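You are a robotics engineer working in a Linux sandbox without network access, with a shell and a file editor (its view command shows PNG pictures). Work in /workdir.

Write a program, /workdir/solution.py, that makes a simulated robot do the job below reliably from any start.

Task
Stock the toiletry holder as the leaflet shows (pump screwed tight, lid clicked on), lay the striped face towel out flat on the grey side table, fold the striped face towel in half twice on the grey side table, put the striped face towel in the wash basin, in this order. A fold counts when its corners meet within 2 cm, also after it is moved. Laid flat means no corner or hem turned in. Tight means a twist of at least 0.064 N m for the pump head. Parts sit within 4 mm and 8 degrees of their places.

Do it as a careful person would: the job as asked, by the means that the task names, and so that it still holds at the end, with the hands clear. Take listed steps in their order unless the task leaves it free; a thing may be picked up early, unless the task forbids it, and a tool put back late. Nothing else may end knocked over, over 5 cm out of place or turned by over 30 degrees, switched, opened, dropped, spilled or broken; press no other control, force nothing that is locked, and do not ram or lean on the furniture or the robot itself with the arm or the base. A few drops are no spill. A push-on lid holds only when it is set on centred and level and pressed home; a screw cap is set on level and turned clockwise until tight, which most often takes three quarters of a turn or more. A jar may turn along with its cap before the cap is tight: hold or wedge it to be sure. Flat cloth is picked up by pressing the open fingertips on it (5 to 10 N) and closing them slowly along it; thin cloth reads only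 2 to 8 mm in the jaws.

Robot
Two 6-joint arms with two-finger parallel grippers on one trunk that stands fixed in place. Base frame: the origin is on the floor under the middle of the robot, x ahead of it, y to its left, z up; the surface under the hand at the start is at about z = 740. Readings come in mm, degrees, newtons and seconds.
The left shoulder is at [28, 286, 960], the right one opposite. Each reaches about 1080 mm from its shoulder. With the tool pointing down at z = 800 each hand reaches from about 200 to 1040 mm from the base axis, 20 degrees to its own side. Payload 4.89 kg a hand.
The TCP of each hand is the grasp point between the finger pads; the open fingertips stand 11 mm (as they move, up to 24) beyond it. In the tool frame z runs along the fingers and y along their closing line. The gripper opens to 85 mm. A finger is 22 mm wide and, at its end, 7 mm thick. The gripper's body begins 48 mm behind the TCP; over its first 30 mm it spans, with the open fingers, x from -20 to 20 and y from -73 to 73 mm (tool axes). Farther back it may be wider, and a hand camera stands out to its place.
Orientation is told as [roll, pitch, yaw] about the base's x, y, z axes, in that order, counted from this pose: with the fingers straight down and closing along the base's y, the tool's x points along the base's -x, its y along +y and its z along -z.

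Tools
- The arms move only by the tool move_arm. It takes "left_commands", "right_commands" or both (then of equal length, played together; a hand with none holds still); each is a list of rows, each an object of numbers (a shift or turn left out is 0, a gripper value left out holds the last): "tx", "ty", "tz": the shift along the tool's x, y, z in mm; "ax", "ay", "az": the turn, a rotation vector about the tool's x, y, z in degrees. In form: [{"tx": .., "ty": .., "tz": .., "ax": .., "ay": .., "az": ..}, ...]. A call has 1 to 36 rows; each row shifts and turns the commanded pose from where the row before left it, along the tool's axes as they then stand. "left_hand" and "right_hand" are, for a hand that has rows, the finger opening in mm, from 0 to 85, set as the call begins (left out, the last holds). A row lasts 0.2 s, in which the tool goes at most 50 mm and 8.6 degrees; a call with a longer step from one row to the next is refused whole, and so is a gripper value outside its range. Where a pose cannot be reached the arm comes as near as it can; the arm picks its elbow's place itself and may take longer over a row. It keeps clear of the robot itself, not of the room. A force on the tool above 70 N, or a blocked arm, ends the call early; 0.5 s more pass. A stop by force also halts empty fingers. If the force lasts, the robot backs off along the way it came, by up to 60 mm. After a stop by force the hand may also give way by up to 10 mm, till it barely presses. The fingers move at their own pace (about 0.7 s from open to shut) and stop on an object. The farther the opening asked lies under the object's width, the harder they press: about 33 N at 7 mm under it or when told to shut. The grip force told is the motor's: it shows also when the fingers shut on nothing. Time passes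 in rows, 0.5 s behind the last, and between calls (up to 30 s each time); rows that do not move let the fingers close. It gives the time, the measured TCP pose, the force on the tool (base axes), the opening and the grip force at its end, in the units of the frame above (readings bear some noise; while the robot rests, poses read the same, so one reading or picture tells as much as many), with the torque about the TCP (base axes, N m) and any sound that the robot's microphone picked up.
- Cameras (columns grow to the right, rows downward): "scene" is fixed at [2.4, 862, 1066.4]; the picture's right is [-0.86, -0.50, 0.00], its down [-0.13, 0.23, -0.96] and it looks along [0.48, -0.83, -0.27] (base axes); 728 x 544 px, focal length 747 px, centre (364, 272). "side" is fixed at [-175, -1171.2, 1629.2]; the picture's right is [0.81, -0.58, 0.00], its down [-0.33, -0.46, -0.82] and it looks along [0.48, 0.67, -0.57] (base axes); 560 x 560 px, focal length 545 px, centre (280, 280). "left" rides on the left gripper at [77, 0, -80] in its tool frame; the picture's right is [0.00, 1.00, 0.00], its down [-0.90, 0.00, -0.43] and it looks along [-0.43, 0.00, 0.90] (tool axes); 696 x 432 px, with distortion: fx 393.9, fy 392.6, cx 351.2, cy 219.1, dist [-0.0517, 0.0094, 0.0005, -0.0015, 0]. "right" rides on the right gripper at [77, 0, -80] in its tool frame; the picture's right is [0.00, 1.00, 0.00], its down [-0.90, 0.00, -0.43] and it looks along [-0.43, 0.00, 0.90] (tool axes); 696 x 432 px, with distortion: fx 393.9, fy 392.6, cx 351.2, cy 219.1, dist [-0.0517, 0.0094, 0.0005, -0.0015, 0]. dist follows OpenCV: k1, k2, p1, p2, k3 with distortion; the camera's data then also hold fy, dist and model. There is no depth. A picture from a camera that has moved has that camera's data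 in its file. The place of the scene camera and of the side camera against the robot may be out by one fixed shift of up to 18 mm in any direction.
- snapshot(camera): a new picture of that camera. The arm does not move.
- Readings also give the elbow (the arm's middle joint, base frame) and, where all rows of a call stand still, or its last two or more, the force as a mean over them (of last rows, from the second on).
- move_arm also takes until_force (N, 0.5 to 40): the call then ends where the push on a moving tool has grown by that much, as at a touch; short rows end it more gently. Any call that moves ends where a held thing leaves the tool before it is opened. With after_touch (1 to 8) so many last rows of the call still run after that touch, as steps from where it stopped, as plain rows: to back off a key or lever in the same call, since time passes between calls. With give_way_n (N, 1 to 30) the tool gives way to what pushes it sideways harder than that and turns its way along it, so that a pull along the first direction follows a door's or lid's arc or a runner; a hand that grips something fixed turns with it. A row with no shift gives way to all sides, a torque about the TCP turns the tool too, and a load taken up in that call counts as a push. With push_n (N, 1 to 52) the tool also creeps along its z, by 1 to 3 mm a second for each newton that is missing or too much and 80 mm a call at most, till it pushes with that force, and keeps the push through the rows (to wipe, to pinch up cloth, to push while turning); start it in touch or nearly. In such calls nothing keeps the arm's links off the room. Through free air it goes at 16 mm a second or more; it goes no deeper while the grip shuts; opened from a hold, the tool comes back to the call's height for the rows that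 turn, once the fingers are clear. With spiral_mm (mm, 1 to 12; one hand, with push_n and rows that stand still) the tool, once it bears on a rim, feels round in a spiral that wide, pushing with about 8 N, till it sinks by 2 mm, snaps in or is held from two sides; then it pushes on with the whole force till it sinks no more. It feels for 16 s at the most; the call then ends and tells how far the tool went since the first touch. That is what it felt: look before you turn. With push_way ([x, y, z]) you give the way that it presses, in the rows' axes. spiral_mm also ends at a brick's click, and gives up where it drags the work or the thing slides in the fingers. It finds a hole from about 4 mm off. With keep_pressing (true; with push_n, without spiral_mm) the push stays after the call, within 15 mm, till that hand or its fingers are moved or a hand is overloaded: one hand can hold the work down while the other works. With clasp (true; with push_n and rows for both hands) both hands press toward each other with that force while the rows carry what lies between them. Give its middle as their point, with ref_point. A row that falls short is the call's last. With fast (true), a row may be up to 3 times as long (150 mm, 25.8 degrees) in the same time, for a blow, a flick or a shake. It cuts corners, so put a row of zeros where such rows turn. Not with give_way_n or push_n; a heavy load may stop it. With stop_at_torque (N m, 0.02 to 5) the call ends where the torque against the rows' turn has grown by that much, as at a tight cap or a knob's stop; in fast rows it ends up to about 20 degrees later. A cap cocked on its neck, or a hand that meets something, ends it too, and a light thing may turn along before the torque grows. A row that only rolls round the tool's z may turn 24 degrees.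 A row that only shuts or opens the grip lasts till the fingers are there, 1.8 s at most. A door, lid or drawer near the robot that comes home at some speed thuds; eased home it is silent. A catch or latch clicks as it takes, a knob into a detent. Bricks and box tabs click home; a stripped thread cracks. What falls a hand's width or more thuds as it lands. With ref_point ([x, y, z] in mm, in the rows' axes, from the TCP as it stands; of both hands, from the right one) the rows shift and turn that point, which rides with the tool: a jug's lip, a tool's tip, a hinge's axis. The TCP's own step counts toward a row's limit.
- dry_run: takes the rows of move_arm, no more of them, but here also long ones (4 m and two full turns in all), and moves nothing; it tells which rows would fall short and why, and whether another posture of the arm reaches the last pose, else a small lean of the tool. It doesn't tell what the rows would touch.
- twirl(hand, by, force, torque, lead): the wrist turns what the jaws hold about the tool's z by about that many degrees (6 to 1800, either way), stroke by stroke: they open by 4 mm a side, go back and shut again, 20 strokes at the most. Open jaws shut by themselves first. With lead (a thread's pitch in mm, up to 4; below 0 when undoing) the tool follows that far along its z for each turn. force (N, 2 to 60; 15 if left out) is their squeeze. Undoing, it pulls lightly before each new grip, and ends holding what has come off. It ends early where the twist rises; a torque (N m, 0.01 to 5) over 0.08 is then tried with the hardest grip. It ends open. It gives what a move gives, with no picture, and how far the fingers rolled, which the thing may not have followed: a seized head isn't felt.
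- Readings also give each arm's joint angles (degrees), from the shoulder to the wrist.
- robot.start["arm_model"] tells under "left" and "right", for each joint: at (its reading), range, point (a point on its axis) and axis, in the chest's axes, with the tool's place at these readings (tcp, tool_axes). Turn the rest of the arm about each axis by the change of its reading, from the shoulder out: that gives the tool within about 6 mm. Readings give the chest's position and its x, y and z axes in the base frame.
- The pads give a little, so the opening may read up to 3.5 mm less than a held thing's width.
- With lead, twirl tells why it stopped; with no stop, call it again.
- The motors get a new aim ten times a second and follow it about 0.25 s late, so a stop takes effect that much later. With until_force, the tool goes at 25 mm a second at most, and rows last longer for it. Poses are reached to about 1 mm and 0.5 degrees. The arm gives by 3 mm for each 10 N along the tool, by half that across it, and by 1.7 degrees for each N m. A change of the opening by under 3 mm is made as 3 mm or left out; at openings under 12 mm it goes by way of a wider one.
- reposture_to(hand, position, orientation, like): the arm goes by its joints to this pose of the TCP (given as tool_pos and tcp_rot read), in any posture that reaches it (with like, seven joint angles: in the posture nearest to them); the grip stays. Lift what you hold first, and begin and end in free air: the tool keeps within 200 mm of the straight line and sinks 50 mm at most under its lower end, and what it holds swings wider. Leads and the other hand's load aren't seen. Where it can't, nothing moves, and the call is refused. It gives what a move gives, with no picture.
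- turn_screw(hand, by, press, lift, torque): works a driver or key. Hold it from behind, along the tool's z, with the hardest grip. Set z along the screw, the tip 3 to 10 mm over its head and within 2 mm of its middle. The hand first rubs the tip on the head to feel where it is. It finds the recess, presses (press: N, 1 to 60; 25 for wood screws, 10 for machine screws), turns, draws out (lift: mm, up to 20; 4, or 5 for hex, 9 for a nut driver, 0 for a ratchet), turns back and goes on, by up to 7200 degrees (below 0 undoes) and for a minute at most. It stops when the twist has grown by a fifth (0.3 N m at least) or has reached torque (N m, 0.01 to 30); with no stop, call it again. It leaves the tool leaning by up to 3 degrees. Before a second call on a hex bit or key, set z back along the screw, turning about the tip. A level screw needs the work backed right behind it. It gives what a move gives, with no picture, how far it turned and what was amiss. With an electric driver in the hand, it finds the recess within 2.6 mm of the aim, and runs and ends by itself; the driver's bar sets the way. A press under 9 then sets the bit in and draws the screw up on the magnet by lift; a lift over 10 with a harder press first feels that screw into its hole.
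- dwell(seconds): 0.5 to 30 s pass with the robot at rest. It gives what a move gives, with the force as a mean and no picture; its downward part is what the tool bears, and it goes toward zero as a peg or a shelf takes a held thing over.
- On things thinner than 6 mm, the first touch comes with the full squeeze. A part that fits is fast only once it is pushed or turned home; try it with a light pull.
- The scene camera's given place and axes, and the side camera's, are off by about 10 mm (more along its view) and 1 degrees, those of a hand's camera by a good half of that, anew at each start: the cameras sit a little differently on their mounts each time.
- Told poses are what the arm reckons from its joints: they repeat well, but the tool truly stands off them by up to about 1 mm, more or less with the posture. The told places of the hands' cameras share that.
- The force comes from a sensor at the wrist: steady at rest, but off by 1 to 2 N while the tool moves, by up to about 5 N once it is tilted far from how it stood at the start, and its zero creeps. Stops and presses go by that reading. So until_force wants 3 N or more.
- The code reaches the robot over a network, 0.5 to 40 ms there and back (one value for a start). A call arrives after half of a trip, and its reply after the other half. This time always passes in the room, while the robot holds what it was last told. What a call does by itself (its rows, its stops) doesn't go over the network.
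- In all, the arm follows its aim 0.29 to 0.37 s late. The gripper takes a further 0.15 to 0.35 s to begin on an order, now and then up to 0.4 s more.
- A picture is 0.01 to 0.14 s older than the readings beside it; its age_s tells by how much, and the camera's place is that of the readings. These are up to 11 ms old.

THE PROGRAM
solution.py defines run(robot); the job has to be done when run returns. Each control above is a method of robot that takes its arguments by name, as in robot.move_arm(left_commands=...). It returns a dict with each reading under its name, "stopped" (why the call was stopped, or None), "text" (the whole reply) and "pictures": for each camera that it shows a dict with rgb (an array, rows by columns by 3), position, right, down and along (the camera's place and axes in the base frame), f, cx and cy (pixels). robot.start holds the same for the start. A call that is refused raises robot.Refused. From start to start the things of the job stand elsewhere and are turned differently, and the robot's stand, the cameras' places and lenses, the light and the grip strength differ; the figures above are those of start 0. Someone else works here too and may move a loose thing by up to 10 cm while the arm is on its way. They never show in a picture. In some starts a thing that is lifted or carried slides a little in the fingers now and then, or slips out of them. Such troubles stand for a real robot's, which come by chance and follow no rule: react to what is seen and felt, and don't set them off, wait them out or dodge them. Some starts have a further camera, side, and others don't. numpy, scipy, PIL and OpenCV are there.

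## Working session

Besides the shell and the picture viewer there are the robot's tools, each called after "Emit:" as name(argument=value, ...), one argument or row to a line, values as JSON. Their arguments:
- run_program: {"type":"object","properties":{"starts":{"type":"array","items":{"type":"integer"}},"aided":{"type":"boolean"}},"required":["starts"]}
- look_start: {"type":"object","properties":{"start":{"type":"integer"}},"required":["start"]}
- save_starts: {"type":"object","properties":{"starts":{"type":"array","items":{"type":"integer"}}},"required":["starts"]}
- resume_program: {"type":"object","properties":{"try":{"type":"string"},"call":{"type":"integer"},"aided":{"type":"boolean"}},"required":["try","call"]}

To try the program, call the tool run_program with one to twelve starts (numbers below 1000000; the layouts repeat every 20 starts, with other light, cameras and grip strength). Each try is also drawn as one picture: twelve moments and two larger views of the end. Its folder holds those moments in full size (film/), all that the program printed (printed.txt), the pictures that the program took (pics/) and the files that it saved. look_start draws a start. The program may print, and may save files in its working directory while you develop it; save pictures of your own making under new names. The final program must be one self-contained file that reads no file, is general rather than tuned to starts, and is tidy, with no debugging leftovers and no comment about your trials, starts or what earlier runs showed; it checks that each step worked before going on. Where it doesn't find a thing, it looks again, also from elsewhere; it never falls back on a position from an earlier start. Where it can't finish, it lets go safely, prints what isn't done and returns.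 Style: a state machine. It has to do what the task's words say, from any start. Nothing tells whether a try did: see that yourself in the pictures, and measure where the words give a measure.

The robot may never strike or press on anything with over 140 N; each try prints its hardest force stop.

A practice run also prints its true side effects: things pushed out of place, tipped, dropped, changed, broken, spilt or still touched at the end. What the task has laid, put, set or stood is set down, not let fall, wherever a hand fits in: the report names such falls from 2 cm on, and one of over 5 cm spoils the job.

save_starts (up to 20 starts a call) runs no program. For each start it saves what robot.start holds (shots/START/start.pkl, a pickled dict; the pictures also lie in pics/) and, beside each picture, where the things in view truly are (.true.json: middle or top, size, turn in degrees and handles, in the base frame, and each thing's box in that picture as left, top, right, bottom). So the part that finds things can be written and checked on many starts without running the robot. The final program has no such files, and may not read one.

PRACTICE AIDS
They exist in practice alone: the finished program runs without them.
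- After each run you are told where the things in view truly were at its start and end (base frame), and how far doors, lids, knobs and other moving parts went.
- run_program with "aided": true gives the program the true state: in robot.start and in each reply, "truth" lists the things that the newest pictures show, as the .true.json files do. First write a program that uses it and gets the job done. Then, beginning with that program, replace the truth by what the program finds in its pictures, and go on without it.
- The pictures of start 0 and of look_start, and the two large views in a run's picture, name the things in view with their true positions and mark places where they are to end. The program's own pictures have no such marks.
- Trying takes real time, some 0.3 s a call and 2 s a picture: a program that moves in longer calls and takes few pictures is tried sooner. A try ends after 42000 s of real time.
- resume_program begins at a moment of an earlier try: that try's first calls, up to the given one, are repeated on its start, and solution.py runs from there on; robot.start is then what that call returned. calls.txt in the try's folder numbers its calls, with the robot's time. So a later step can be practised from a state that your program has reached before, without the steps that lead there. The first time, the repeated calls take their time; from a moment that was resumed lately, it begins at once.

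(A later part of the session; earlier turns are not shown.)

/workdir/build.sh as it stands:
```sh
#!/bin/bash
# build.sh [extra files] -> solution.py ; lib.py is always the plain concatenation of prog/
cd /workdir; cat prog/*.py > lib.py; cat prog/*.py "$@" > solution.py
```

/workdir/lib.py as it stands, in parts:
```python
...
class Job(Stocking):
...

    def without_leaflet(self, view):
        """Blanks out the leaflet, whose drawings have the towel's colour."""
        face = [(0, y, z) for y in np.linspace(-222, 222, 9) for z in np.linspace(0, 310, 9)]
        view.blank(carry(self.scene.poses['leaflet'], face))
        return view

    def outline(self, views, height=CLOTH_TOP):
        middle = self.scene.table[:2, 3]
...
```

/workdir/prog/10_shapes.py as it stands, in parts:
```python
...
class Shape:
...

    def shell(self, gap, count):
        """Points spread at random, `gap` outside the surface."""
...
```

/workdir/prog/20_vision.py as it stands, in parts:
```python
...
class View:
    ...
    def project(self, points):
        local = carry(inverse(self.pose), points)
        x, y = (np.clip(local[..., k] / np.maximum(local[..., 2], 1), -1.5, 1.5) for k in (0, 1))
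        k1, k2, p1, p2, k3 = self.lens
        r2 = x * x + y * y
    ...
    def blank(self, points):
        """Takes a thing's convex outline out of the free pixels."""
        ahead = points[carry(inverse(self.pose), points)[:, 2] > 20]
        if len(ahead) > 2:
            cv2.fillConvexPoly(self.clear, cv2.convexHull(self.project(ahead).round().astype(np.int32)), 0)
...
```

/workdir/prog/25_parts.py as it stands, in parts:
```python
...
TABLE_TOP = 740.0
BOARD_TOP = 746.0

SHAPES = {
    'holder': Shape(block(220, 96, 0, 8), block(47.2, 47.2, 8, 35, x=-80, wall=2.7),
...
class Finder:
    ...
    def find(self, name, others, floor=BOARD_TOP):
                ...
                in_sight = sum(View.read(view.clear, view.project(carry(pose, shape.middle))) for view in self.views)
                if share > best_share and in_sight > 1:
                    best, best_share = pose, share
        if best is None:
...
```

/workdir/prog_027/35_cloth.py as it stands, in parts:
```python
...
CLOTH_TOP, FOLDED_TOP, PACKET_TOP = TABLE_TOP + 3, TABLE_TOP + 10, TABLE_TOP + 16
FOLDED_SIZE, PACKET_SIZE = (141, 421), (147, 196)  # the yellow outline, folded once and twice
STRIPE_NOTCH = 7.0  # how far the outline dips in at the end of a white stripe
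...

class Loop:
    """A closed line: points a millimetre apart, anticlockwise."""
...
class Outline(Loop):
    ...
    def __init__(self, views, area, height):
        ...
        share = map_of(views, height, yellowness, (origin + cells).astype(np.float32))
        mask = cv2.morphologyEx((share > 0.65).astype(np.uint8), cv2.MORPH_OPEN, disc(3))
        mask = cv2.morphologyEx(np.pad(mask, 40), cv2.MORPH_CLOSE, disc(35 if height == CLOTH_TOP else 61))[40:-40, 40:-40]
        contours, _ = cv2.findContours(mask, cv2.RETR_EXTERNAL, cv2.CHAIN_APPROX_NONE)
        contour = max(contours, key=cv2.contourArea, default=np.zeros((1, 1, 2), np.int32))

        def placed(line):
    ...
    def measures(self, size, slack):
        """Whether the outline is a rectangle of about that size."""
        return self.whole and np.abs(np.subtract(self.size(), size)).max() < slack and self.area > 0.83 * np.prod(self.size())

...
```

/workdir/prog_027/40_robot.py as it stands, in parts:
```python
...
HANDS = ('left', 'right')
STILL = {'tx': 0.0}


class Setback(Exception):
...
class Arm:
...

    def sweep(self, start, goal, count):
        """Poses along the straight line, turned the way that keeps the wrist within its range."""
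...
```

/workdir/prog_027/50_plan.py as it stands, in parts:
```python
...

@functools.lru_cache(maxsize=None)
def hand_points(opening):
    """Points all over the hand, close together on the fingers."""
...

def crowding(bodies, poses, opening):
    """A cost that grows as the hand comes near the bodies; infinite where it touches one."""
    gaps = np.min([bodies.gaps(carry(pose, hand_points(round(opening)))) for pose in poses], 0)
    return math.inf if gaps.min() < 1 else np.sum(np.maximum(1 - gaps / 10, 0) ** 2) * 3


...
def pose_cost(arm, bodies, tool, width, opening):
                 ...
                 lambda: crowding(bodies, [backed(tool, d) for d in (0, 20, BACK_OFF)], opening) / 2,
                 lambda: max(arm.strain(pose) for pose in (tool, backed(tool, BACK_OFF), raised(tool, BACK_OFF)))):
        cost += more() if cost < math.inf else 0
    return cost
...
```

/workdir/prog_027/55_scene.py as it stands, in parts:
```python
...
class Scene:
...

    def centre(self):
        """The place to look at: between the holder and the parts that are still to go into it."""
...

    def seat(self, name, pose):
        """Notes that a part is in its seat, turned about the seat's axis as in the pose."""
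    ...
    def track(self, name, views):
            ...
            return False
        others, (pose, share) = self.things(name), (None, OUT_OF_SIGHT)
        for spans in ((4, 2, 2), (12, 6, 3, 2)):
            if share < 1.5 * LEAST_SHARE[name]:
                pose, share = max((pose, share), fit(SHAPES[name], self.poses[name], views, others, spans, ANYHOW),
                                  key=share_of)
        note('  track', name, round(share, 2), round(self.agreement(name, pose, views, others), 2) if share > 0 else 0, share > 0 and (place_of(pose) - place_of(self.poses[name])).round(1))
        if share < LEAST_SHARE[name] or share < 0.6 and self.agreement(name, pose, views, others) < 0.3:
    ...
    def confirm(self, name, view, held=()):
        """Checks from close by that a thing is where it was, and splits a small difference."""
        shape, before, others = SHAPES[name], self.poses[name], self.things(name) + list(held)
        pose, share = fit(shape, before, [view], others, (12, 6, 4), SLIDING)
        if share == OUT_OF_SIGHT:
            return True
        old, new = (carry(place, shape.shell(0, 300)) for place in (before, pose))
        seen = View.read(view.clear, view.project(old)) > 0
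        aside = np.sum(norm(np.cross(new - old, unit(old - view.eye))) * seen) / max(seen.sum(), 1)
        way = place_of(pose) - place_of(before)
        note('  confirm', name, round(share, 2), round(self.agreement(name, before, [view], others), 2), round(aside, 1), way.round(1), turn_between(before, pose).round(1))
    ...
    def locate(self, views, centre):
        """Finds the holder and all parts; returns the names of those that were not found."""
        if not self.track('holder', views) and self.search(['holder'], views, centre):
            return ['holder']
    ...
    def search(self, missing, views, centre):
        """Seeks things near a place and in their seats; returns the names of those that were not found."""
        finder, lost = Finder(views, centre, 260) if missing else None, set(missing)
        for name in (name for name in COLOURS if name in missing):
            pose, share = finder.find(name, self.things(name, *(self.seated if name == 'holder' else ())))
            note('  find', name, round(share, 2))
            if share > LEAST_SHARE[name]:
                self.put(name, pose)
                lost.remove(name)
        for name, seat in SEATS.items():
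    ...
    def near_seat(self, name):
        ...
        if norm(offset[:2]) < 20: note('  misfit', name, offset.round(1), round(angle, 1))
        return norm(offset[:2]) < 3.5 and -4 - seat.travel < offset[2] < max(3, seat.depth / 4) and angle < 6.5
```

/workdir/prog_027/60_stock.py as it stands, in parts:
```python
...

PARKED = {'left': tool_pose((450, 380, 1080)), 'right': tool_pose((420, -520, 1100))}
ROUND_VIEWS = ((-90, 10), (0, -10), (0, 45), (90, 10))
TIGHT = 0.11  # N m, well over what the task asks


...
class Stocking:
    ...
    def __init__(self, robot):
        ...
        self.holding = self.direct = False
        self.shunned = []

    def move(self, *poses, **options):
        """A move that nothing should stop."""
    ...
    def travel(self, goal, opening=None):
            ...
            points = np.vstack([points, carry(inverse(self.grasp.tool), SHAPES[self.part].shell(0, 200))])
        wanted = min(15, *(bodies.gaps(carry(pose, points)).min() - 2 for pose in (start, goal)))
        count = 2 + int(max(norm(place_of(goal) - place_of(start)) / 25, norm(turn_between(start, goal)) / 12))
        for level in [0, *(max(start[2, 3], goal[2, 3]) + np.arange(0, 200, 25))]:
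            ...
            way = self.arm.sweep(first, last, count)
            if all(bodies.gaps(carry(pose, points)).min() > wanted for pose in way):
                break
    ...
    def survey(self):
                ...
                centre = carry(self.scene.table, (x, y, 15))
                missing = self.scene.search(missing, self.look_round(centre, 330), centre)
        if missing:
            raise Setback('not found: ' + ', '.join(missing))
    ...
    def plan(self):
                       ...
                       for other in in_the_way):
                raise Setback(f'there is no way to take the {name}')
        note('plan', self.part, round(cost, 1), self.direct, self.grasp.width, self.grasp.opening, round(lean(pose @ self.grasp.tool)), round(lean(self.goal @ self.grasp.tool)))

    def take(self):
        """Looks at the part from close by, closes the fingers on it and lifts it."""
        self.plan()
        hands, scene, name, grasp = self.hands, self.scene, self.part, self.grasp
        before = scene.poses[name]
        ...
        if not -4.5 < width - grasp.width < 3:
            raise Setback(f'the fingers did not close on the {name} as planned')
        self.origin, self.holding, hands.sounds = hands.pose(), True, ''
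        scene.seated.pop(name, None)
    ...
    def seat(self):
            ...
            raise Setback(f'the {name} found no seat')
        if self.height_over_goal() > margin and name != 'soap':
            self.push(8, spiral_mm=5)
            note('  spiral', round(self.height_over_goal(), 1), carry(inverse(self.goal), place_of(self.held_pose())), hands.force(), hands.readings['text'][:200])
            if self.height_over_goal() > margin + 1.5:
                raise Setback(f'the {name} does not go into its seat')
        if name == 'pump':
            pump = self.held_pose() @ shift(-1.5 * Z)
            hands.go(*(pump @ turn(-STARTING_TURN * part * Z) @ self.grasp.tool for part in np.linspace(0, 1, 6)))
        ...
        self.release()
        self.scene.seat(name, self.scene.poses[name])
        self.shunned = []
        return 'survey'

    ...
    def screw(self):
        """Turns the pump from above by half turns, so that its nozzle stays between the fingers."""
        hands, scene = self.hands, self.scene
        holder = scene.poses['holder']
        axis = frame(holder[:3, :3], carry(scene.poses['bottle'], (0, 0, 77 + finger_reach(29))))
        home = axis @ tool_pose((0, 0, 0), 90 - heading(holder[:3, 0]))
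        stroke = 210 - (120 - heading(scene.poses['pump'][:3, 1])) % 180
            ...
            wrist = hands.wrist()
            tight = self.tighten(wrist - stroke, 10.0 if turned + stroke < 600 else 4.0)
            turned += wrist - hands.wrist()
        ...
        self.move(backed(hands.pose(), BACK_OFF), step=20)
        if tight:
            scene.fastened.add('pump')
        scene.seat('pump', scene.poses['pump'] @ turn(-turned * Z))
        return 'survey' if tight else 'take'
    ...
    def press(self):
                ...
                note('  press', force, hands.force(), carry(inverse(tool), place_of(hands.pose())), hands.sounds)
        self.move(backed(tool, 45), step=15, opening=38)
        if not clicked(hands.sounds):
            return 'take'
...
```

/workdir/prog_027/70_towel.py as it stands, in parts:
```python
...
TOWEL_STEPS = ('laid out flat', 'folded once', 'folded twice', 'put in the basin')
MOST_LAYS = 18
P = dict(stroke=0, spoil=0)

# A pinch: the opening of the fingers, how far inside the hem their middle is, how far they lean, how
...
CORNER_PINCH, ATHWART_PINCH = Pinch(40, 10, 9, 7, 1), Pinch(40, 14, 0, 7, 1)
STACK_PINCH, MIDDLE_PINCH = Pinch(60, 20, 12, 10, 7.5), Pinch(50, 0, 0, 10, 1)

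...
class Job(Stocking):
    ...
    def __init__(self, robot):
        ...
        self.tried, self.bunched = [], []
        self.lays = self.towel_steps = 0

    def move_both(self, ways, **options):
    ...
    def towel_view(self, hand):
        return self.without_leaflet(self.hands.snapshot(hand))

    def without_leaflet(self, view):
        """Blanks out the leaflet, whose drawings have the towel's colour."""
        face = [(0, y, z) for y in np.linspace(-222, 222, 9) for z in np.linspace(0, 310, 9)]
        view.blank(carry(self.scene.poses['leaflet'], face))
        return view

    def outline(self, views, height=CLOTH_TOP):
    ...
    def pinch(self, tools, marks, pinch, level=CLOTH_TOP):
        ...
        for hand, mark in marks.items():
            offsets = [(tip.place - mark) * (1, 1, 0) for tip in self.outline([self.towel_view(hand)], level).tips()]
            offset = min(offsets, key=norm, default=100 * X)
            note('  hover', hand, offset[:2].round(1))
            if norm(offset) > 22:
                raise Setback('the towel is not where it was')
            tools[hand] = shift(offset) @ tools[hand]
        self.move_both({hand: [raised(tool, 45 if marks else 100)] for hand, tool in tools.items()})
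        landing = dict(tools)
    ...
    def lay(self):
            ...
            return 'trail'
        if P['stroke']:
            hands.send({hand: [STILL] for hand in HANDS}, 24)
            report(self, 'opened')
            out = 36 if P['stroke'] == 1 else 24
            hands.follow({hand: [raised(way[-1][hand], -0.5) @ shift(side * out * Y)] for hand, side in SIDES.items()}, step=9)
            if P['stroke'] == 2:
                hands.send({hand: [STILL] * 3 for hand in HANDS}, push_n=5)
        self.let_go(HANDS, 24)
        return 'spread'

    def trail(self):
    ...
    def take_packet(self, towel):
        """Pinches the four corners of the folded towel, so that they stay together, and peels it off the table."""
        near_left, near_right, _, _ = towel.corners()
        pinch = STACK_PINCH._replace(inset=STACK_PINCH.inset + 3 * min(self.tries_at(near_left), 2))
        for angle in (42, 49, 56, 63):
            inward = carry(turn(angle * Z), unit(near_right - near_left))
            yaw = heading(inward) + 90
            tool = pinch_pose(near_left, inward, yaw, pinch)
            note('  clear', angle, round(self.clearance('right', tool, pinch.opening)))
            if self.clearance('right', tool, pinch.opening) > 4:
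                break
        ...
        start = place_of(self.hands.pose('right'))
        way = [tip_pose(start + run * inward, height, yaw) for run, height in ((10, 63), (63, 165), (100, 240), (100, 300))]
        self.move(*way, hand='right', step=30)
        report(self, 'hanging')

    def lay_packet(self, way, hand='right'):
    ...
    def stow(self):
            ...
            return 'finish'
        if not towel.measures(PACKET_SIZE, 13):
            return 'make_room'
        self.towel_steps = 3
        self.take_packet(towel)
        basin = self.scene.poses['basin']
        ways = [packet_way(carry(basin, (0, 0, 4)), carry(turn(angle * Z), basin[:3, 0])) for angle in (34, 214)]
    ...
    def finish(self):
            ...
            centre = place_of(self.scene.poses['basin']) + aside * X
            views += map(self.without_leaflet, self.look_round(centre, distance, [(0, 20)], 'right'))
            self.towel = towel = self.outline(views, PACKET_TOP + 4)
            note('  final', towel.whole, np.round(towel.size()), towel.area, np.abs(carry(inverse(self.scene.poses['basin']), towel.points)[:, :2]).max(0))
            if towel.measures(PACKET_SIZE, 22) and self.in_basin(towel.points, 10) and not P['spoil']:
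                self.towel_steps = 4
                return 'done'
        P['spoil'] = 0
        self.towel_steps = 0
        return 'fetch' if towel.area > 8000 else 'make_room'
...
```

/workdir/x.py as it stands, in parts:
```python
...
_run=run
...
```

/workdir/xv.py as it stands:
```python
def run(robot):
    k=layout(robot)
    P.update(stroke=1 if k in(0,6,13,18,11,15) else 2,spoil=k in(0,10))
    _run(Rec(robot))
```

```bash
cd /workdir && export OMP_NUM_THREADS=1 OPENBLAS_NUM_THREADS=1 && python - <<'E'
from ed import edit
edit('prog/10_shapes.py',
("""    def shell(self, gap, count):""","""    @functools.lru_cache(maxsize=None)
    def shell(self, gap, count):"""))
edit('prog/25_parts.py',
("""BOARD_TOP = 746.0
""","""BOARD_TOP = 746.0
FRAME_TOP = 761.0  # where a part lies that has come down on the holder
"""),
("""                if share > best_share and in_sight > 1:
""","""                if share > best_share and in_sight > 1 and carry(pose, shape.shell(0, 200))[:, 2].min() > TABLE_TOP - 8:
"""))
edit('prog/55_scene.py',
("""    def centre(self):""","""    def without_leaflet(self, view):
        \"\"\"Blanks out the leaflet, whose paper and drawings have the colours of the things.\"\"\"
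        face = [(0, y, z) for y in np.linspace(-222, 222, 9) for z in np.linspace(0, 310, 9)]
        view.blank(carry(self.poses['leaflet'], face))
        return view

    def centre(self):"""),
("""        others, (pose, share) = self.things(name), (None, OUT_OF_SIGHT)
        for spans in ((4, 2, 2), (12, 6, 3, 2)):
            if share < 1.5 * LEAST_SHARE[name]:
                pose, share = max((pose, share), fit(SHAPES[name], self.poses[name], views, others, spans, ANYHOW),
                                  key=share_of)
""","""        shape, before, others = SHAPES[name], self.poses[name], self.things(name)
        pose, share = fit(shape, before, views, others, (4, 2, 2), ANYHOW)
        if share < 1.5 * LEAST_SHARE[name]:
            pose, share = max((pose, share), fit(shape, before, views, others, (12, 6, 3, 2), ANYHOW), key=share_of)
        if self.riders(name):  # it is partly hidden, and keeps its tilt unless the pictures clearly say otherwise
            slid = fit(shape, before, views, others, (6, 3, 2), SLIDING, before[:3, :3])
            pose, share = slid if share_of(slid) > share - 0.04 else (pose, share)
"""),
("""        if not self.track('holder', views) and self.search(['holder'], views, centre):""",
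"""        views = [self.without_leaflet(view) for view in views]
        if not self.track('holder', views) and self.search(['holder'], views, centre):"""),
("""        finder, lost = Finder(views, centre, 260) if missing else None, set(missing)
        for name in (name for name in COLOURS if name in missing):
            pose, share = finder.find(name, self.things(name, *(self.seated if name == 'holder' else ())))
""","""        finder, lost = Finder(views, centre, 260) if missing else None, set(missing)
        for name in (name for name in COLOURS if name in missing):
            others = self.things(name, *(self.seated if name == 'holder' else ()))
            pose, share = finder.find(name, others)
            if share < LEAST_SHARE[name] + 0.08 and name != 'holder':
                pose, share = max((pose, share), finder.find(name, others, FRAME_TOP), key=share_of)
"""),
("""        return norm(offset[:2]) < 3.5 and -4 - seat.travel < offset[2] < max(3, seat.depth / 4) and angle < 6.5""",
"""        slack = 2.5 if name in self.fastened else 1
        return (norm(offset[:2]) < 3.5 * slack and angle < 6.5 * slack
                and -4 * slack - seat.travel < offset[2] < max(3, seat.depth / 4) * slack)"""))
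edit('prog/40_robot.py',
("""    def sweep(self, start, goal, count):""","""    def wrist_gap(self, bodies, pose):
        \"\"\"How near the wrist and the forearm come to the bodies; 25 if they stay farther off.\"\"\"
        angles = self.solve(pose)
        if angles is None:
            return 25.0
        elbow, *wrist = self.forward(angles)[1][2:]
        line = [wrist[0] + 150 * unit(elbow - wrist[0]), *wrist]
        points = np.vstack([np.linspace(first, last, 6) for first, last in zip(line, line[1:])])
        return bodies.gaps(points, WRIST_RADIUS + 25).min() - WRIST_RADIUS

    def sweep(self, start, goal, count):"""),
("""STILL = {'tx': 0.0}
""","""STILL = {'tx': 0.0}
WRIST_RADIUS = 58.0
"""))
edit('prog/50_plan.py',
("""def crowding(bodies, poses, opening):
    \"\"\"A cost that grows as the hand comes near the bodies; infinite where it touches one.\"\"\"
    gaps = np.min([bodies.gaps(carry(pose, hand_points(round(opening)))) for pose in poses], 0)
    return math.inf if gaps.min() < 1 else np.sum(np.maximum(1 - gaps / 10, 0) ** 2) * 3
""","""def tightness(gaps):
    \"\"\"A cost that grows as gaps get small; infinite where one is closed.\"\"\"
    return math.inf if np.min(gaps) < 1 else np.sum(np.maximum(1 - gaps / 10, 0) ** 2) * 3


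def crowding(bodies, poses, opening):
    return tightness(np.min([bodies.gaps(carry(pose, hand_points(round(opening)))) for pose in poses], 0))
"""),
("""raised(tool, BACK_OFF)))):
""","""raised(tool, BACK_OFF))),
                 lambda: tightness(arm.wrist_gap(bodies, raised(tool, -8)) / 2)):
"""))
edit('prog/60_stock.py',
("""PARKED = {'left': tool_pose((450, 380, 1080)), 'right': tool_pose((420, -520, 1100))}""",
"""PARKED = {'left': tool_pose((420, 520, 1100)), 'right': tool_pose((420, -520, 1100))}"""),
("""TIGHT = 0.11  # N m, well over what the task asks
""","""TIGHT = 0.105  # N m, well over what the task asks
MOST_TAKES = 12  # of one part
"""),
("""        self.shunned = []

    def move(self""","""        self.shunned, self.takes = [], collections.Counter()
        self.turned, self.tight_at = 0.0, -math.inf

    def move(self"""),
("""        wanted = min(15, *(bodies.gaps(carry(pose, points)).min() - 2 for pose in (start, goal)))
""","""
        def gaps(pose):
            return vec(bodies.gaps(carry(pose, points)).min(), self.arm.wrist_gap(bodies, pose))

        wanted = np.minimum(np.minimum(gaps(start), gaps(goal)) - 2, 15)
"""),
("""            if all(bodies.gaps(carry(pose, points)).min() > wanted for pose in way):""",
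"""            if all(np.all(gaps(pose) > wanted) for pose in way):"""),
("""                missing = self.scene.search(missing, self.look_round(centre, 330), centre)
""","""                views = [self.scene.without_leaflet(view) for view in self.look_round(centre, 330)]
                missing = self.scene.search(missing, views, centre)
"""),
("""                raise Setback(f'there is no way to take the {name}')
""","""                self.scene.forget(name)
                raise Setback(f'there is no way to take the {name}')
"""),
("""        self.plan()
        hands,""","""        self.takes[self.part] += 1
        if self.takes[self.part] > MOST_TAKES:
            return 'stuck'
        self.plan()
        hands,"""),
("""            raise Setback(f'the fingers did not close on the {name} as planned')
""","""            scene.forget(name)
            raise Setback(f'the fingers did not close on the {name} as planned')
"""),
("""        if self.height_over_goal() > margin and name != 'soap':
""","""        perched = self.height_over_goal() > margin + 1.5
        if self.height_over_goal() > margin and name != 'soap':
"""),
("""            if self.height_over_goal() > margin + 1.5:
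                raise Setback(f'the {name} does not go into its seat')
        if name == 'pump':
""","""            perched = self.height_over_goal() > margin + 1.5
            if perched:
                raise Setback(f'the {name} does not go into its seat')
        if name == 'lid' and clicked(hands.sounds):
            self.scene.fastened.add(name)
        if name == 'pump':
            self.turned, self.tight_at = 0.0, -math.inf
"""),
("""        self.scene.seat(name, self.scene.poses[name])
        self.shunned = []
""","""        if not perched:
            self.scene.seat(name, self.scene.poses[name])
        self.shunned = []
"""),
("""        \"\"\"Turns the pump from above by half turns, so that its nozzle stays between the fingers.\"\"\"
""","""        \"\"\"Turns the pump from above by half turns, so that its nozzle stays between the fingers.

        It counts as fastened when a second visit, with a fresh grip, finds it just as tight.
        \"\"\"
"""),
("""10.0 if turned + stroke < 600 else 4.0)""","""10.0 if self.turned + turned + stroke < 600 and turned > 0 or self.turned == turned == 0 else 4.0)"""),
("""        if tight:
            scene.fastened.add('pump')
""","""        self.turned += turned
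        if tight and self.turned < self.tight_at + 35:
            scene.fastened.add('pump')
        self.tight_at = self.turned
"""),
("""        self.move(backed(tool, 45), step=15, opening=38)
""","""        hands.go(backed(tool, 45), step=15, opening=38)
"""))
edit('prog/55_scene.py',
("""    def seat(self, name, pose):""","""    def forget(self, name):
        \"\"\"Drops a loose part's pose, so that the next survey seeks it anew.\"\"\"
        if name not in self.seated:
            del self.poses[name]

    def seat(self, name, pose):"""))
E
grep -n "turned" prog/60_stock.py
```

```text
25:        self.turned, self.tight_at = 0.0, -math.inf
256:            self.turned, self.tight_at = 0.0, -math.inf
301:        turned, tight = 0.0, False
302:        while not tight and turned < 1300:
307:            tight = self.tighten(wrist - stroke, 10.0 if self.turned + turned + stroke < 600 and turned > 0 or self.turned == turned == 0 else 4.0)
308:            turned += wrist - hands.wrist()
309:            note('  stroke', round(turned), tight, carry(inverse(start), place_of(hands.pose())), hands.force(), hands.moment())
313:        self.turned += turned
314:        if tight and self.turned < self.tight_at + 35:
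316:        self.tight_at = self.turned
317:        scene.seat('pump', scene.poses['pump'] @ turn(-turned * Z))
```

```bash
cd /workdir && export OMP_NUM_THREADS=1 OPENBLAS_NUM_THREADS=1 && python - <<'E'
from ed import edit
edit('prog/60_stock.py',
("""        self.turned, self.tight_at = 0.0, -math.inf

""","""        self.turned = 0.0

"""),
("""            self.turned, self.tight_at = 0.0, -math.inf
""","""            self.turned = 0.0
"""),
("""        turned, tight = 0.0, False
        while not tight and turned < 1300:
""","""        before, tight = self.turned, False
        while not tight and self.turned < 1300:
"""),
("""10.0 if self.turned + turned + stroke < 600 and turned > 0 or self.turned == turned == 0 else 4.0)
            turned += wrist - hands.wrist()
            note('  stroke', round(turned),""","""4.0 if before or self.turned + stroke > 600 else 10.0)
            self.turned += wrist - hands.wrist()
            note('  stroke', round(self.turned),"""),
("""        self.turned += turned
        if tight and self.turned < self.tight_at + 35:
            scene.fastened.add('pump')
        self.tight_at = self.turned
        scene.seat('pump', scene.poses['pump'] @ turn(-turned * Z))
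        return 'survey' if tight else 'take'
""","""        on_thread = tight and self.turned > LEAST_TURN
        if on_thread and self.turned < before + 35:
            scene.fastened.add('pump')
        scene.seat('pump', scene.poses['pump'] @ turn((before - self.turned) * Z))
        return 'survey' if on_thread else 'take'
"""),
("""MOST_TAKES = 12""","""LEAST_TURN = 150.0  # a pump that is tight sooner sits cocked on the neck
MOST_TAKES = 12"""))
edit('prog/70_towel.py',
("""MOST_LAYS = 18
P = dict(stroke=0, spoil=0)
""","""MOST_LAYS = 36
"""),
("""Pinch(60, 20, 12, 10, 7.5)""","""Pinch(62, 22, 12, 10, 7.5)"""),
("""        self.lays = self.towel_steps = 0
""","""        self.lays = self.stows = self.towel_steps = 0
"""),
("""        return self.without_leaflet(self.hands.snapshot(hand))

    def without_leaflet(self, view):
        \"\"\"Blanks out the leaflet, whose drawings have the towel's colour.\"\"\"
        face = [(0, y, z) for y in np.linspace(-222, 222, 9) for z in np.linspace(0, 310, 9)]
        view.blank(carry(self.scene.poses['leaflet'], face))
        return view
""","""        return self.scene.without_leaflet(self.hands.snapshot(hand))
"""),
("""            offsets = [(tip.place - mark) * (1, 1, 0) for tip in self.outline([self.towel_view(hand)], level).tips()]
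            offset = min(offsets, key=norm, default=100 * X)
            note('  hover', hand, offset[:2].round(1))
            if norm(offset) > 22:
                raise Setback('the towel is not where it was')
            tools[hand] = shift(offset) @ tools[hand]
""","""            towel = self.outline([self.towel_view(hand)], level)
            offset = min(((tip.place - mark) * (1, 1, 0) for tip in towel.tips()), key=norm, default=100 * X)
            note('  hover', hand, offset[:2].round(1), norm((towel.points - mark)[:, :2]).min().round())
            if norm(offset) < 22:
                tools[hand] = shift(offset) @ tools[hand]
            elif norm((towel.points - mark)[:, :2]).min() > 15 and self.tries_at(mark) < 2:
                raise Setback('the towel is not where it was')
"""),
("""        if P['stroke']:
            hands.send({hand: [STILL] for hand in HANDS}, 24)
            report(self, 'opened')
            out = 36 if P['stroke'] == 1 else 24
            hands.follow({hand: [raised(way[-1][hand], -0.5) @ shift(side * out * Y)] for hand, side in SIDES.items()}, step=9)
            if P['stroke'] == 2:
                hands.send({hand: [STILL] * 3 for hand in HANDS}, push_n=5)
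        self.let_go(HANDS, 24)
        return 'spread'
""","""        self.smooth_corners(way[-1])
        return 'spread'

    def smooth_corners(self, tools):
        \"\"\"Lets the corners go, strokes them outward with the inner fingers and pats them down.\"\"\"
        hands = self.hands
        hands.send({hand: [STILL] for hand in HANDS}, 24)
        hands.follow({hand: [raised(tools[hand], -0.5) @ shift(24 * side * Y)] for hand, side in SIDES.items()}, step=9)
        hands.send({hand: [STILL] * 3 for hand in HANDS}, push_n=5)
        self.let_go(HANDS, 24)
"""),
("""        \"\"\"Pinches the four corners of the folded towel, so that they stay together, and peels it off the table.\"\"\"
        near_left, near_right, _, _ = towel.corners()
        pinch = STACK_PINCH._replace(inset=STACK_PINCH.inset + 3 * min(self.tries_at(near_left), 2))
""","""        \"\"\"Pinches the four corners of the folded towel, so that they stay together, and peels it off the table.

        Says whether the lowest corner came along. After each miss, the pinch is deeper.
        \"\"\"
        near_left, near_right, _, _ = towel.corners()
        deeper = 3 * min(self.stows, 3)
        pinch = STACK_PINCH._replace(inset=STACK_PINCH.inset + deeper, opening=STACK_PINCH.opening + 2 * deeper)
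        self.stows += 1
"""),
("""            tool = pinch_pose(near_left, inward, yaw, pinch)
""","""            tool = pinch_pose(near_left - 3 * across(inward), inward, yaw, pinch)
"""),
("""        way = [tip_pose(start + run * inward, height, yaw) for run, height in ((10, 63), (63, 165), (100, 240), (100, 300))]
        self.move(*way, hand='right', step=30)
        report(self, 'hanging')
""","""        way = [tip_pose(start + run * inward, height, yaw) for run, height in ((10, 63), (32, 105), (63, 165), (100, 240), (100, 300))]
        self.move(*way[:2], hand='right', step=30, rest=1)
        bared = near_left + np.arange(8, 30)[:, None, None] * inward + np.arange(-6, 7)[:, None] * across(inward)
        left_behind = map_of([self.towel_view('right')], CLOTH_TOP - PACKET_TOP, yellowness, bared.astype(np.float32))
        note('  bared', np.isnan(left_behind).mean(), np.nansum(left_behind) / left_behind.size)
        if np.nansum(left_behind) > 0.3 * left_behind.size:
            return False
        self.move(*way[2:], hand='right', step=30)
        report(self, 'hanging')
        return True
"""),
("""        if not towel.measures(PACKET_SIZE, 13):
            return 'make_room'
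        self.towel_steps = 3
        self.take_packet(towel)
""","""        if not towel.measures(PACKET_SIZE, (13, 20)):
            return 'make_room'
        self.towel_steps = 3
        if not self.take_packet(towel):
            self.put_down()
            return 'make_room'
"""),
("""            views += map(self.without_leaflet, self""","""            views += map(self.scene.without_leaflet, self"""),
("""            if towel.measures(PACKET_SIZE, 22) and self.in_basin(towel.points, 10) and not P['spoil']:""",
"""            if towel.measures(PACKET_SIZE, (16, 23)) and self.in_basin(towel.points, 10):"""),
("""        P['spoil'] = 0
""",""))
edit('prog/35_cloth.py',
("(147, 196)","(147, 202)"),
("""        return self.whole and np.abs(np.subtract(self.size(), size)).max() < slack and self.area > 0.83 * np.prod(self.size())""",
"""        fitting = np.all(np.abs(np.subtract(self.size(), size)) < slack)
        return self.whole and fitting and self.area > 0.83 * np.prod(self.size())"""))
open('xv.py','w').write("""def run(robot):
    _run(Rec(robot))
""")
E
./build.sh dev_tail.py x.py xv.py; grep -hE "^  towel" runs/027_start*/notes.txt | awk '{print $(NF-1),$NF}' | tr -d '[]' | awk '$1<165 && $2<240' | sort | uniq -c | tr '\n' ';'; grep -n "hover" runs/027_start*/notes.txt | awk -F'[][]' '{split($2,a," "); d=sqrt(a[1]^2+a[2]^2); if(d>10) print $1,$2}' | cut -c6-
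```

```text
      3 101. 148.;      5 102. 148.;      2 103. 148.;      3 104. 148.;      1 143. 197.;      1 144. 195.;      1 144. 201.;      1 144. 212.;      1 144. 216.;      1 145. 196.;      1 146. 197.;      1 146. 200.;      1 146. 211.;      1 148. 193.;      1 150. 193.;      1 151. 156.;      1 151. 169.;      1 151. 194.;      1 151. 215.;      1 152. 219.;      1 153. 190.;      1 153. 192.;      1 156. 211.;027_start40/notes.txt:225:  hover left  15.6  2. 
027_start40/notes.txt:313:  hover right  14.4 -4. 
027_start40/notes.txt:325:  hover right  10.7 -0.2
027_start41/notes.txt:254:  hover left  -13.5  71.5
027_start41/notes.txt:261:  hover left    3.3 -30.2
027_start41/notes.txt:268:  hover left  -16.9  99.2
027_start41/notes.txt:275:  hover left    3.3 -30.4
027_start41/notes.txt:282:  hover left   14.2 -36.5
027_start41/notes.txt:289:  hover left    3.7 -30.5
027_start41/notes.txt:296:  hover left    13.7 -107. 
027_start41/notes.txt:303:  hover left  -13.3  72.1
027_start41/notes.txt:310:  hover left    3.6 -30.1
027_start41/notes.txt:317:  hover left  -13.1  72.3
027_start41/notes.txt:324:  hover left    3.8 -31.4
027_start41/notes.txt:331:  hover left    6.5 110. 
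027_start41/notes.txt:338:  hover left   13.4 -35.8
027_start46/notes.txt:240:  hover left  15.7  7.9
027_start46/notes.txt:254:  hover right  -26.8  -8.9
027_start46/notes.txt:261:  hover right  15.3 -3.1
027_start46/notes.txt:273:  hover right  15.5  2.5
027_start46/notes.txt:522:  hover left  16.2  2.8
027_start50/notes.txt:278:  hover left   8.6 66.5
027_start50/notes.txt:285:  hover left  -18.5  48.1
027_start50/notes.txt:292:  hover left   -12.  -201.8
027_start50/notes.txt:299:  hover left   6.9 64.7
027_start50/notes.txt:306:  hover left    35.3 -123.3
027_start50/notes.txt:313:  hover left    42.1 -148.2
027_start50/notes.txt:320:  hover left    33.4 -124. 
027_start50/notes.txt:327:  hover left  -19.1  47.2
027_start50/notes.txt:486:  hover right  12.  -2.8
027_start58/notes.txt:191:  hover left  -19.5  -2.5
```

```bash
cd /workdir && export OMP_NUM_THREADS=1 OPENBLAS_NUM_THREADS=1 && cat > t33.py <<'E'
from dv import *
import sys,lib,re
class R: pass
out=[]
lib.note=lambda *a: out.append(' '.join(map(str,a)))
for run in sys.argv[1:]:
    N=open(f'runs/{run}/notes.txt').read()
    for f in sorted(glob.glob(f'runs/{run}/state_*_take.pkl'),key=lambda f:int(f.split('state_')[1].split('_')[0])):
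        n=int(f.split('state_')[1].split('_')[0])
        if n>230: continue
        s=pickle.load(open(f,'rb'));r=R();r.start=s['start'];j=Job(r);vars(j.scene).update(s['scene']);j.part=s['job']['part'];j.shunned=s['job']['shunned']
        old=re.search(rf'== take \w+ {n} [\d.]+\n((?:shift.*\n)?(?:plan|!!).*)',N)
        old=old and old.group(1).split('\n')[-1]
        out.clear();t=time.time()
        try: j.plan()
        except Setback as e: out.append(str(e))
        if out[-1]!=old: print(run,n,old,'=>',out[-1],round(time.time()-t,1),flush=True)
E
(python t33.py 027_start{40,41,44,46,50,51} > o1.txt 2>&1 &) ; python t33.py 027_start{53,54,55,58,59} 015_start35 > o2.txt 2>&1; sleep 25; cat o1.txt o2.txt | cut -c1-170
```

```text
027_start40 60 plan pump 8.1 True 29 49 43 60 => plan pump 8.3 True 29 49 43 60 0.9
027_start40 116 plan dish 1.0 True 80 85 1 6 => plan dish 1.1 True 80 85 1 6 0.7
027_start41 54 plan pump 13.6 False 6 16 4 4 => plan pump 13.7 False 6 16 24 24 12.2
027_start41 75 plan pump 9.2 True 29 49 53 55 => plan pump 9.9 True 29 49 43 65 1.3
027_start44 39 plan pump 10.8 True 29 49 43 63 => plan pump 11.1 True 29 49 43 65 22.6
027_start44 114 plan dish 1.1 True 80 85 1 2 => plan dish 1.2 True 80 85 1 2 0.6
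027_start51 116 plan dish 1.0 True 80 85 2 1 => plan dish 1.1 True 80 85 2 1 0.7
027_start51 129 plan dish 1.4 True 80 85 2 1 => plan dish 1.5 True 80 85 2 1 0.7
027_start53 135 plan soap 2.2 True 68 85 8 10 => plan soap 2.3 True 68 85 8 10 0.9
027_start54 39 plan pump 11.1 True 29 39 44 65 => plan pump 12.1 True 29 39 44 64 22.5
027_start54 63 plan pump 14.6 False 6 26 19 19 => plan pump 15.5 False 6 26 19 19 2.4
027_start54 84 plan pump 8.7 True 29 49 43 65 => plan pump 9.7 True 29 49 43 64 0.8
027_start54 110 plan pump 10.7 True 29 49 43 65 => plan pump 11.6 True 29 49 43 64 31.8
027_start54 136 plan pump 12.7 False 6 26 19 19 => plan pump 13.6 False 6 26 19 19 4.1
027_start54 157 plan pump 8.4 True 29 49 44 65 => plan pump 9.3 True 29 49 44 64 1.1
027_start55 39 plan pump 8.8 True 29 49 63 45 => plan pump 9.2 True 29 49 53 55 1.4
027_start55 54 plan pump 10.0 True 29 49 43 65 => plan pump 10.1 True 29 49 43 65 1.1
027_start58 39 plan pump 11.6 False 6 26 0 0 => plan pump 11.7 False 6 26 0 0 4.6
015_start35 50 plan pump 8.9 True 29 49 54 55 => plan pump 9.6 True 29 49 54 55 1.3
015_start35 68 plan pump 7.9 True 29 49 24 65 => plan pump 8.6 True 29 49 24 65 0.6
015_start35 94 plan pump 9.8 True 29 49 24 65 => plan pump 10.4 True 29 49 24 65 1.0
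015_start35 112 plan pump 7.1 True 29 49 33 55 => plan pump 7.9 True 29 49 33 55 1.0
```

```bash
cd /workdir && export OMP_NUM_THREADS=1 OPENBLAS_NUM_THREADS=1 && cat > t29.py <<'E'
from t10 import *
import re
lib.note=lambda *a:None
ims=[]
for run,ns in (('027_start41',(403,408,413)),('027_start50',None),('027_start46',None)):
    N=open(f'runs/{run}/notes.txt').read()
    if ns is None: ns=[int(m) for m in re.findall(r'towel is not where it was\n== recover \w+ (\d+)',N)][:2]
    for n in ns:
        j=job_at(run,n);D=[d for d in devlib.load(run) if d['n']<=n][-1];h=D['cam']
        v=j.scene.without_leaflet(View(D['pic'],rpy_pose(D['reading'],h),D['reading'][h+'_grip_width'],j.hands.mounts[h]))
        o=j.outline([v]);im=v.rgb[:,:,::-1].copy();im[v.clear==0]=im[v.clear==0]//2+(100,0,0)
        for u in v.project(o.points[::3]): cv2.circle(im,tuple(int(a) for a in u),1,(255,0,0),-1)
        for t in o.tips(): cv2.circle(im,tuple(int(a) for a in v.project(t.place)),5,(0,0,255),1)
        m=state(run,n)['job']['tried'][-2:]
        for k in m: cv2.circle(im,tuple(int(a) for a in v.project(k)),5,(0,255,0),2)
        print(run,n,h,[norm((o.points-k)[:,:2]).min().round() for k in m],place_of(v.tool).round(),place_of(j.scene.poses['leaflet']).round())
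        ims.append(im)
cv2.imwrite('v/a.png',cv2.resize(grid(ims,3),None,fx=.7,fy=.7,interpolation=cv2.INTER_AREA))
E
python t29.py
```

```text
027_start41 403 left [np.float64(4.0), np.float64(9.0)] [471. -69. 897.] [ 690. -138.  740.]
027_start41 408 left [np.float64(4.0), np.float64(7.0)] [ 475. -150.  897.] [ 690. -138.  740.]
027_start41 413 left [np.float64(8.0), np.float64(5.0)] [469. -71. 896.] [ 690. -138.  740.]
027_start50 428 left [np.float64(2.0), np.float64(126.0)] [457. 150. 897.] [760.  48. 740.]
027_start50 433 left [np.float64(0.0), np.float64(3.0)] [481. 162. 896.] [760.  48. 740.]
027_start46 407 right [np.float64(29.0)] [644. -90. 897.] [770.  28. 740.]
```

View /workdir/v/a.png

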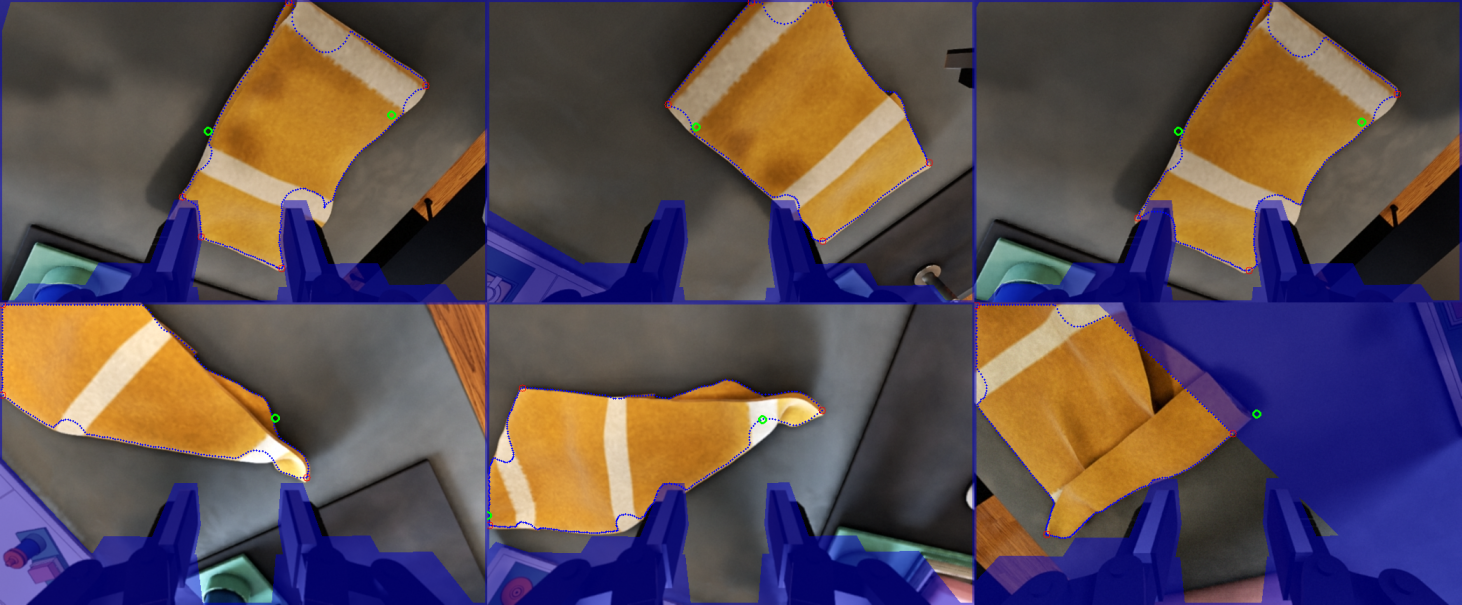

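```bash
cd /workdir && export OMP_NUM_THREADS=1 OPENBLAS_NUM_THREADS=1 && python - <<'E'
from ed import edit
edit('prog/20_vision.py',
("""        ahead = points[carry(inverse(self.pose), points)[:, 2] > 20]
""","""        local = carry(inverse(self.pose), points)
        ahead = points[np.abs(local[:, :2]).max(1) < 1.5 * local[:, 2]]
"""))
edit('prog/55_scene.py',
("""np.linspace(-222, 222, 9) for z in np.linspace(0, 310, 9)]""","""np.linspace(-222, 222, 40) for z in np.linspace(0, 310, 30)]"""))
edit('prog/35_cloth.py',
("""        mask = cv2.morphologyEx((share > 0.65).astype(np.uint8), cv2.MORPH_OPEN, disc(3))
        mask = cv2.morphologyEx(np.pad(mask, 40), cv2.MORPH_CLOSE, disc(35 if height == CLOTH_TOP else 61))[40:-40, 40:-40]
        contours, _ = cv2.findContours(mask, cv2.RETR_EXTERNAL, cv2.CHAIN_APPROX_NONE)
        contour = max(contours, key=cv2.contourArea, default=np.zeros((1, 1, 2), np.int32))
""","""        yellow = cv2.morphologyEx((share > 0.65).astype(np.uint8), cv2.MORPH_OPEN, disc(3))
        mask, contour, extent = bridged(yellow, 61)
        finer = bridged(yellow, 35)
        if height == CLOTH_TOP and finer[2] > extent - 150:
            mask, contour, _ = finer
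"""),
("""class Loop:""","""def bridged(mask, gap):
    \"\"\"The mask with its gaps closed, the contour of its largest piece, and the area of that piece's hull.\"\"\"
    mask = cv2.morphologyEx(np.pad(mask, 40), cv2.MORPH_CLOSE, disc(gap))[40:-40, 40:-40]
    contours, _ = cv2.findContours(mask, cv2.RETR_EXTERNAL, cv2.CHAIN_APPROX_NONE)
    contour = max(contours, key=cv2.contourArea, default=np.zeros((1, 1, 2), np.int32))
    return mask, contour, cv2.contourArea(cv2.convexHull(contour))


class Loop:"""))
edit('t10.py',("""    face = [(0, y, z) for y in np.linspace(-222, 222, 9) for z in np.linspace(0, 310, 9)]
    for v in V: v.blank(carry(j.scene.poses['leaflet'], face))
""","""    for v in V: j.scene.without_leaflet(v)
"""))
E
./build.sh dev_tail.py x.py xv.py; cat > t34.py <<'E'
from t10 import *
lib.note=lambda *a:None
for run,ns in (('027_start54',(47,48,93,94,95,119,120,121,122,167,168)),('015_start35',(77,78,79,80))):
    L=[json.loads(l) for l in open(f'runs/{run}/log.jsonl')]
    for n in ns:
        s=state(run,n);r=R();r.start=s['start'];j=Job(r);vars(j.scene).update(s['scene'])
        r=L[n]['reply']
        if 'left_tool_pos' in r: print(run,n,round(j.arm.wrist_gap(j.scene.bodies('pump'),rpy_pose(r,'left')),1),'leant' in r['text'])
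for n in (84,157):
    s=state('027_start54',n);r=R();r.start=s['start'];j=Job(r);vars(j.scene).update(s['scene']);j.part='pump';j.shunned=s['job']['shunned'];j.plan();b=j.scene.bodies('pump')
    print([round(j.arm.wrist_gap(b,j.goal@turn(-a*Z)@j.grasp.tool)) for a in (0,10,20,30)],place_of(j.goal@j.grasp.tool))
E
python t34.py
cat > t35.py <<'E'
# old vs new outlines on all spread looks of 027
from t10 import *
import re,sys
out=[];lib.note=lambda *a:None
for st in sys.argv[1:]:
    run=f'027_start{st}';N=open(f'runs/{run}/notes.txt').read();A=devlib.load(run)
    for m in re.finditer(r'== spread \w+ (\d+) [\d.]+\n  towel (\w+) ([\d.]+) .*\] ([\d.]+) \[',N):
        n=int(m.group(1));j=job_at(run,n);D=[d for d in A if d['n']>n][:2]
        V=[j.scene.without_leaflet(View(d['pic'],rpy_pose(d['reading'],d['cam']),d['reading'][d['cam']+'_grip_width'],j.hands.mounts[d['cam']])) for d in D]
        o=j.outline(V)
        if abs(o.area-float(m.group(3)))>300 or abs(o.unevenness()-float(m.group(4)))>0.6: print(st,n,m.group(2,3,4),o.whole,o.area,round(o.unevenness(),1),flush=True)
E
(python t35.py 40 41 44 51 55 > o1.txt 2>&1 &) ; python t35.py 46 50 58 59 > o2.txt 2>&1; sleep 5; cat o1.txt o2.txt | cut -c1-170
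```

```text
027_start54 48 14.0 True
027_start54 93 -3.4 True
027_start54 94 -3.4 True
027_start54 95 -4.3 True
027_start54 119 -5.7 False
027_start54 120 -0.9 True
027_start54 121 -19.7 True
027_start54 122 25.0 True
027_start54 167 -13.4 False
027_start54 168 10.5 True
015_start35 77 5.5 False
015_start35 78 13.6 True
015_start35 79 14.7 True
015_start35 80 25.0 False
[25, 25, 25, 25] [668.36 245.65 844.62]
[25, 25, 25, 25] [669.1  244.13 844.64]
40 378 ('True', '80364.5', '91.7') False 75658.5 105.0
40 528 ('True', '24467.0', '168.7') False 21817.0 175.6
40 566 ('True', '40426.5', '146.7') False 40658.0 121.4
40 590 ('True', '56498.0', '119.6') False 55959.0 127.3
40 613 ('True', '73248.0', '150.5') False 71297.0 155.4
40 629 ('True', '73149.5', '149.5') False 72352.5 153.1
40 667 ('True', '92269.5', '82.3') False 92530.5 78.4
40 690 ('True', '84440.0', '81.9') False 82856.5 81.9
41 398 ('True', '13922.0', '176.6') True 28388.5 138.7
41 403 ('True', '13945.5', '176.1') True 28421.0 138.7
41 408 ('True', '13931.5', '176.1') True 28420.0 138.9
41 413 ('True', '13897.5', '176.2') True 28365.5 138.9
41 418 ('True', '13900.5', '176.2') True 28378.5 138.9
41 423 ('True', '13941.0', '176.4') True 28467.5 138.9
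41 429 ('True', '13938.0', '176.4') True 28432.5 138.9
41 434 ('True', '13905.5', '176.4') True 28378.5 138.8
41 440 ('True', '13931.0', '176.2') True 28444.5 138.9
41 445 ('True', '13931.5', '176.5') True 28457.0 138.9
41 450 ('True', '13940.5', '176.6') True 28430.0 138.6
41 455 ('True', '13973.5', '176.2') True 28445.0 138.7
41 460 ('True', '13982.5', '176.4') True 28455.0 138.5
51 295 ('True', '115743.5', '8.7') True 116210.5 9.4
46 400 ('True', '60516.5', '89.0') True 63686.5 103.8
46 407 ('True', '60626.5', '90.7') False 63788.5 103.8
46 445 ('True', '75876.5', '132.5') False 75824.0 135.1
46 469 ('True', '95266.5', '64.5') False 95664.5 64.9
46 493 ('True', '94973.5', '65.6') False 95435.5 66.1
46 708 ('True', '108089.0', '31.4') False 108106.5 25.2
50 422 ('True', '37066.0', '164.9') True 44182.5 173.4
50 428 ('True', '37098.5', '165.0') True 44149.0 174.5
50 433 ('True', '26725.0', '173.4') True 44241.0 172.3
50 438 ('True', '37175.0', '165.5') True 44220.0 174.5
50 443 ('True', '26677.5', '174.3') True 44198.5 173.6
50 449 ('True', '26667.0', '173.8') True 44128.5 173.2
50 454 ('True', '26693.0', '173.4') True 44091.0 174.8
50 460 ('True', '37046.5', '164.5') True 44112.0 173.3
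50 465 ('True', '37071.5', '165.5') True 44174.0 176.3
50 535 ('True', '62343.5', '86.8') False 61913.5 100.9
50 580 ('True', '108913.5', '22.0') False 108900.5 21.0
50 735 ('True', '69201.0', '121.4') False 63072.5 141.9
50 799 ('True', '106469.0', '27.8') False 106122.5 27.5
```

```bash
cd /workdir && ls runs/027_start46/state_3[2-5]* && cat > xr.py <<'E'
def run(robot):
    global STACK_PINCH
    robot=Rec(robot)
    job,state=load_state(Job,robot,'/workdir/runs/027_start46/state_333_stow.pkl')
    STACK_PINCH=Pinch(60,20,12,10,7.5)
    hands=job.hands
    towel=job.see_towel(job.spot + (-68, 100, 0), 350, PACKET_TOP)
    near_left, near_right, _, _ = towel.corners()
    inward = carry(turn(42 * Z), unit(near_right - near_left));yaw = heading(inward) + 90
    tool = pinch_pose(near_left+SIDE*across(inward), inward, yaw, PIN)
    job.pinch({'right': tool}, {'right': near_left}, PIN, PACKET_TOP);report(job,'pinched')
    start = place_of(hands.pose('right'));note('start',start,near_left,inward)
    job.move(tip_pose(start+10*inward,63,yaw),hand='right',step=30)
    for run_,h in ((40,110),(63,165),(100,240)):
        job.move(tip_pose(start+run_*inward,h,yaw),hand='right',step=30,rest=1)
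        v=job.towel_view('right');report(job,'up')
        pts=near_left + np.arange(0, 80,5)[:, None, None] * inward + np.arange(-6, 7)[:, None] * across(inward)
        note(np.round(map_of([v], CLOTH_TOP - PACKET_TOP, yellowness, pts.astype(np.float32)).mean(1),1))
E
echo "PIN=Pinch(60,20,12,10,7.5);SIDE=0" > xs.py; ./build.sh dev_tail.py x.py xr.py xs.py
```

```text
runs/027_start46/state_327_return_basin.pkl
runs/027_start46/state_333_stow.pkl
runs/027_start46/state_347_finish.pkl
runs/027_start46/state_353_fetch.pkl
```

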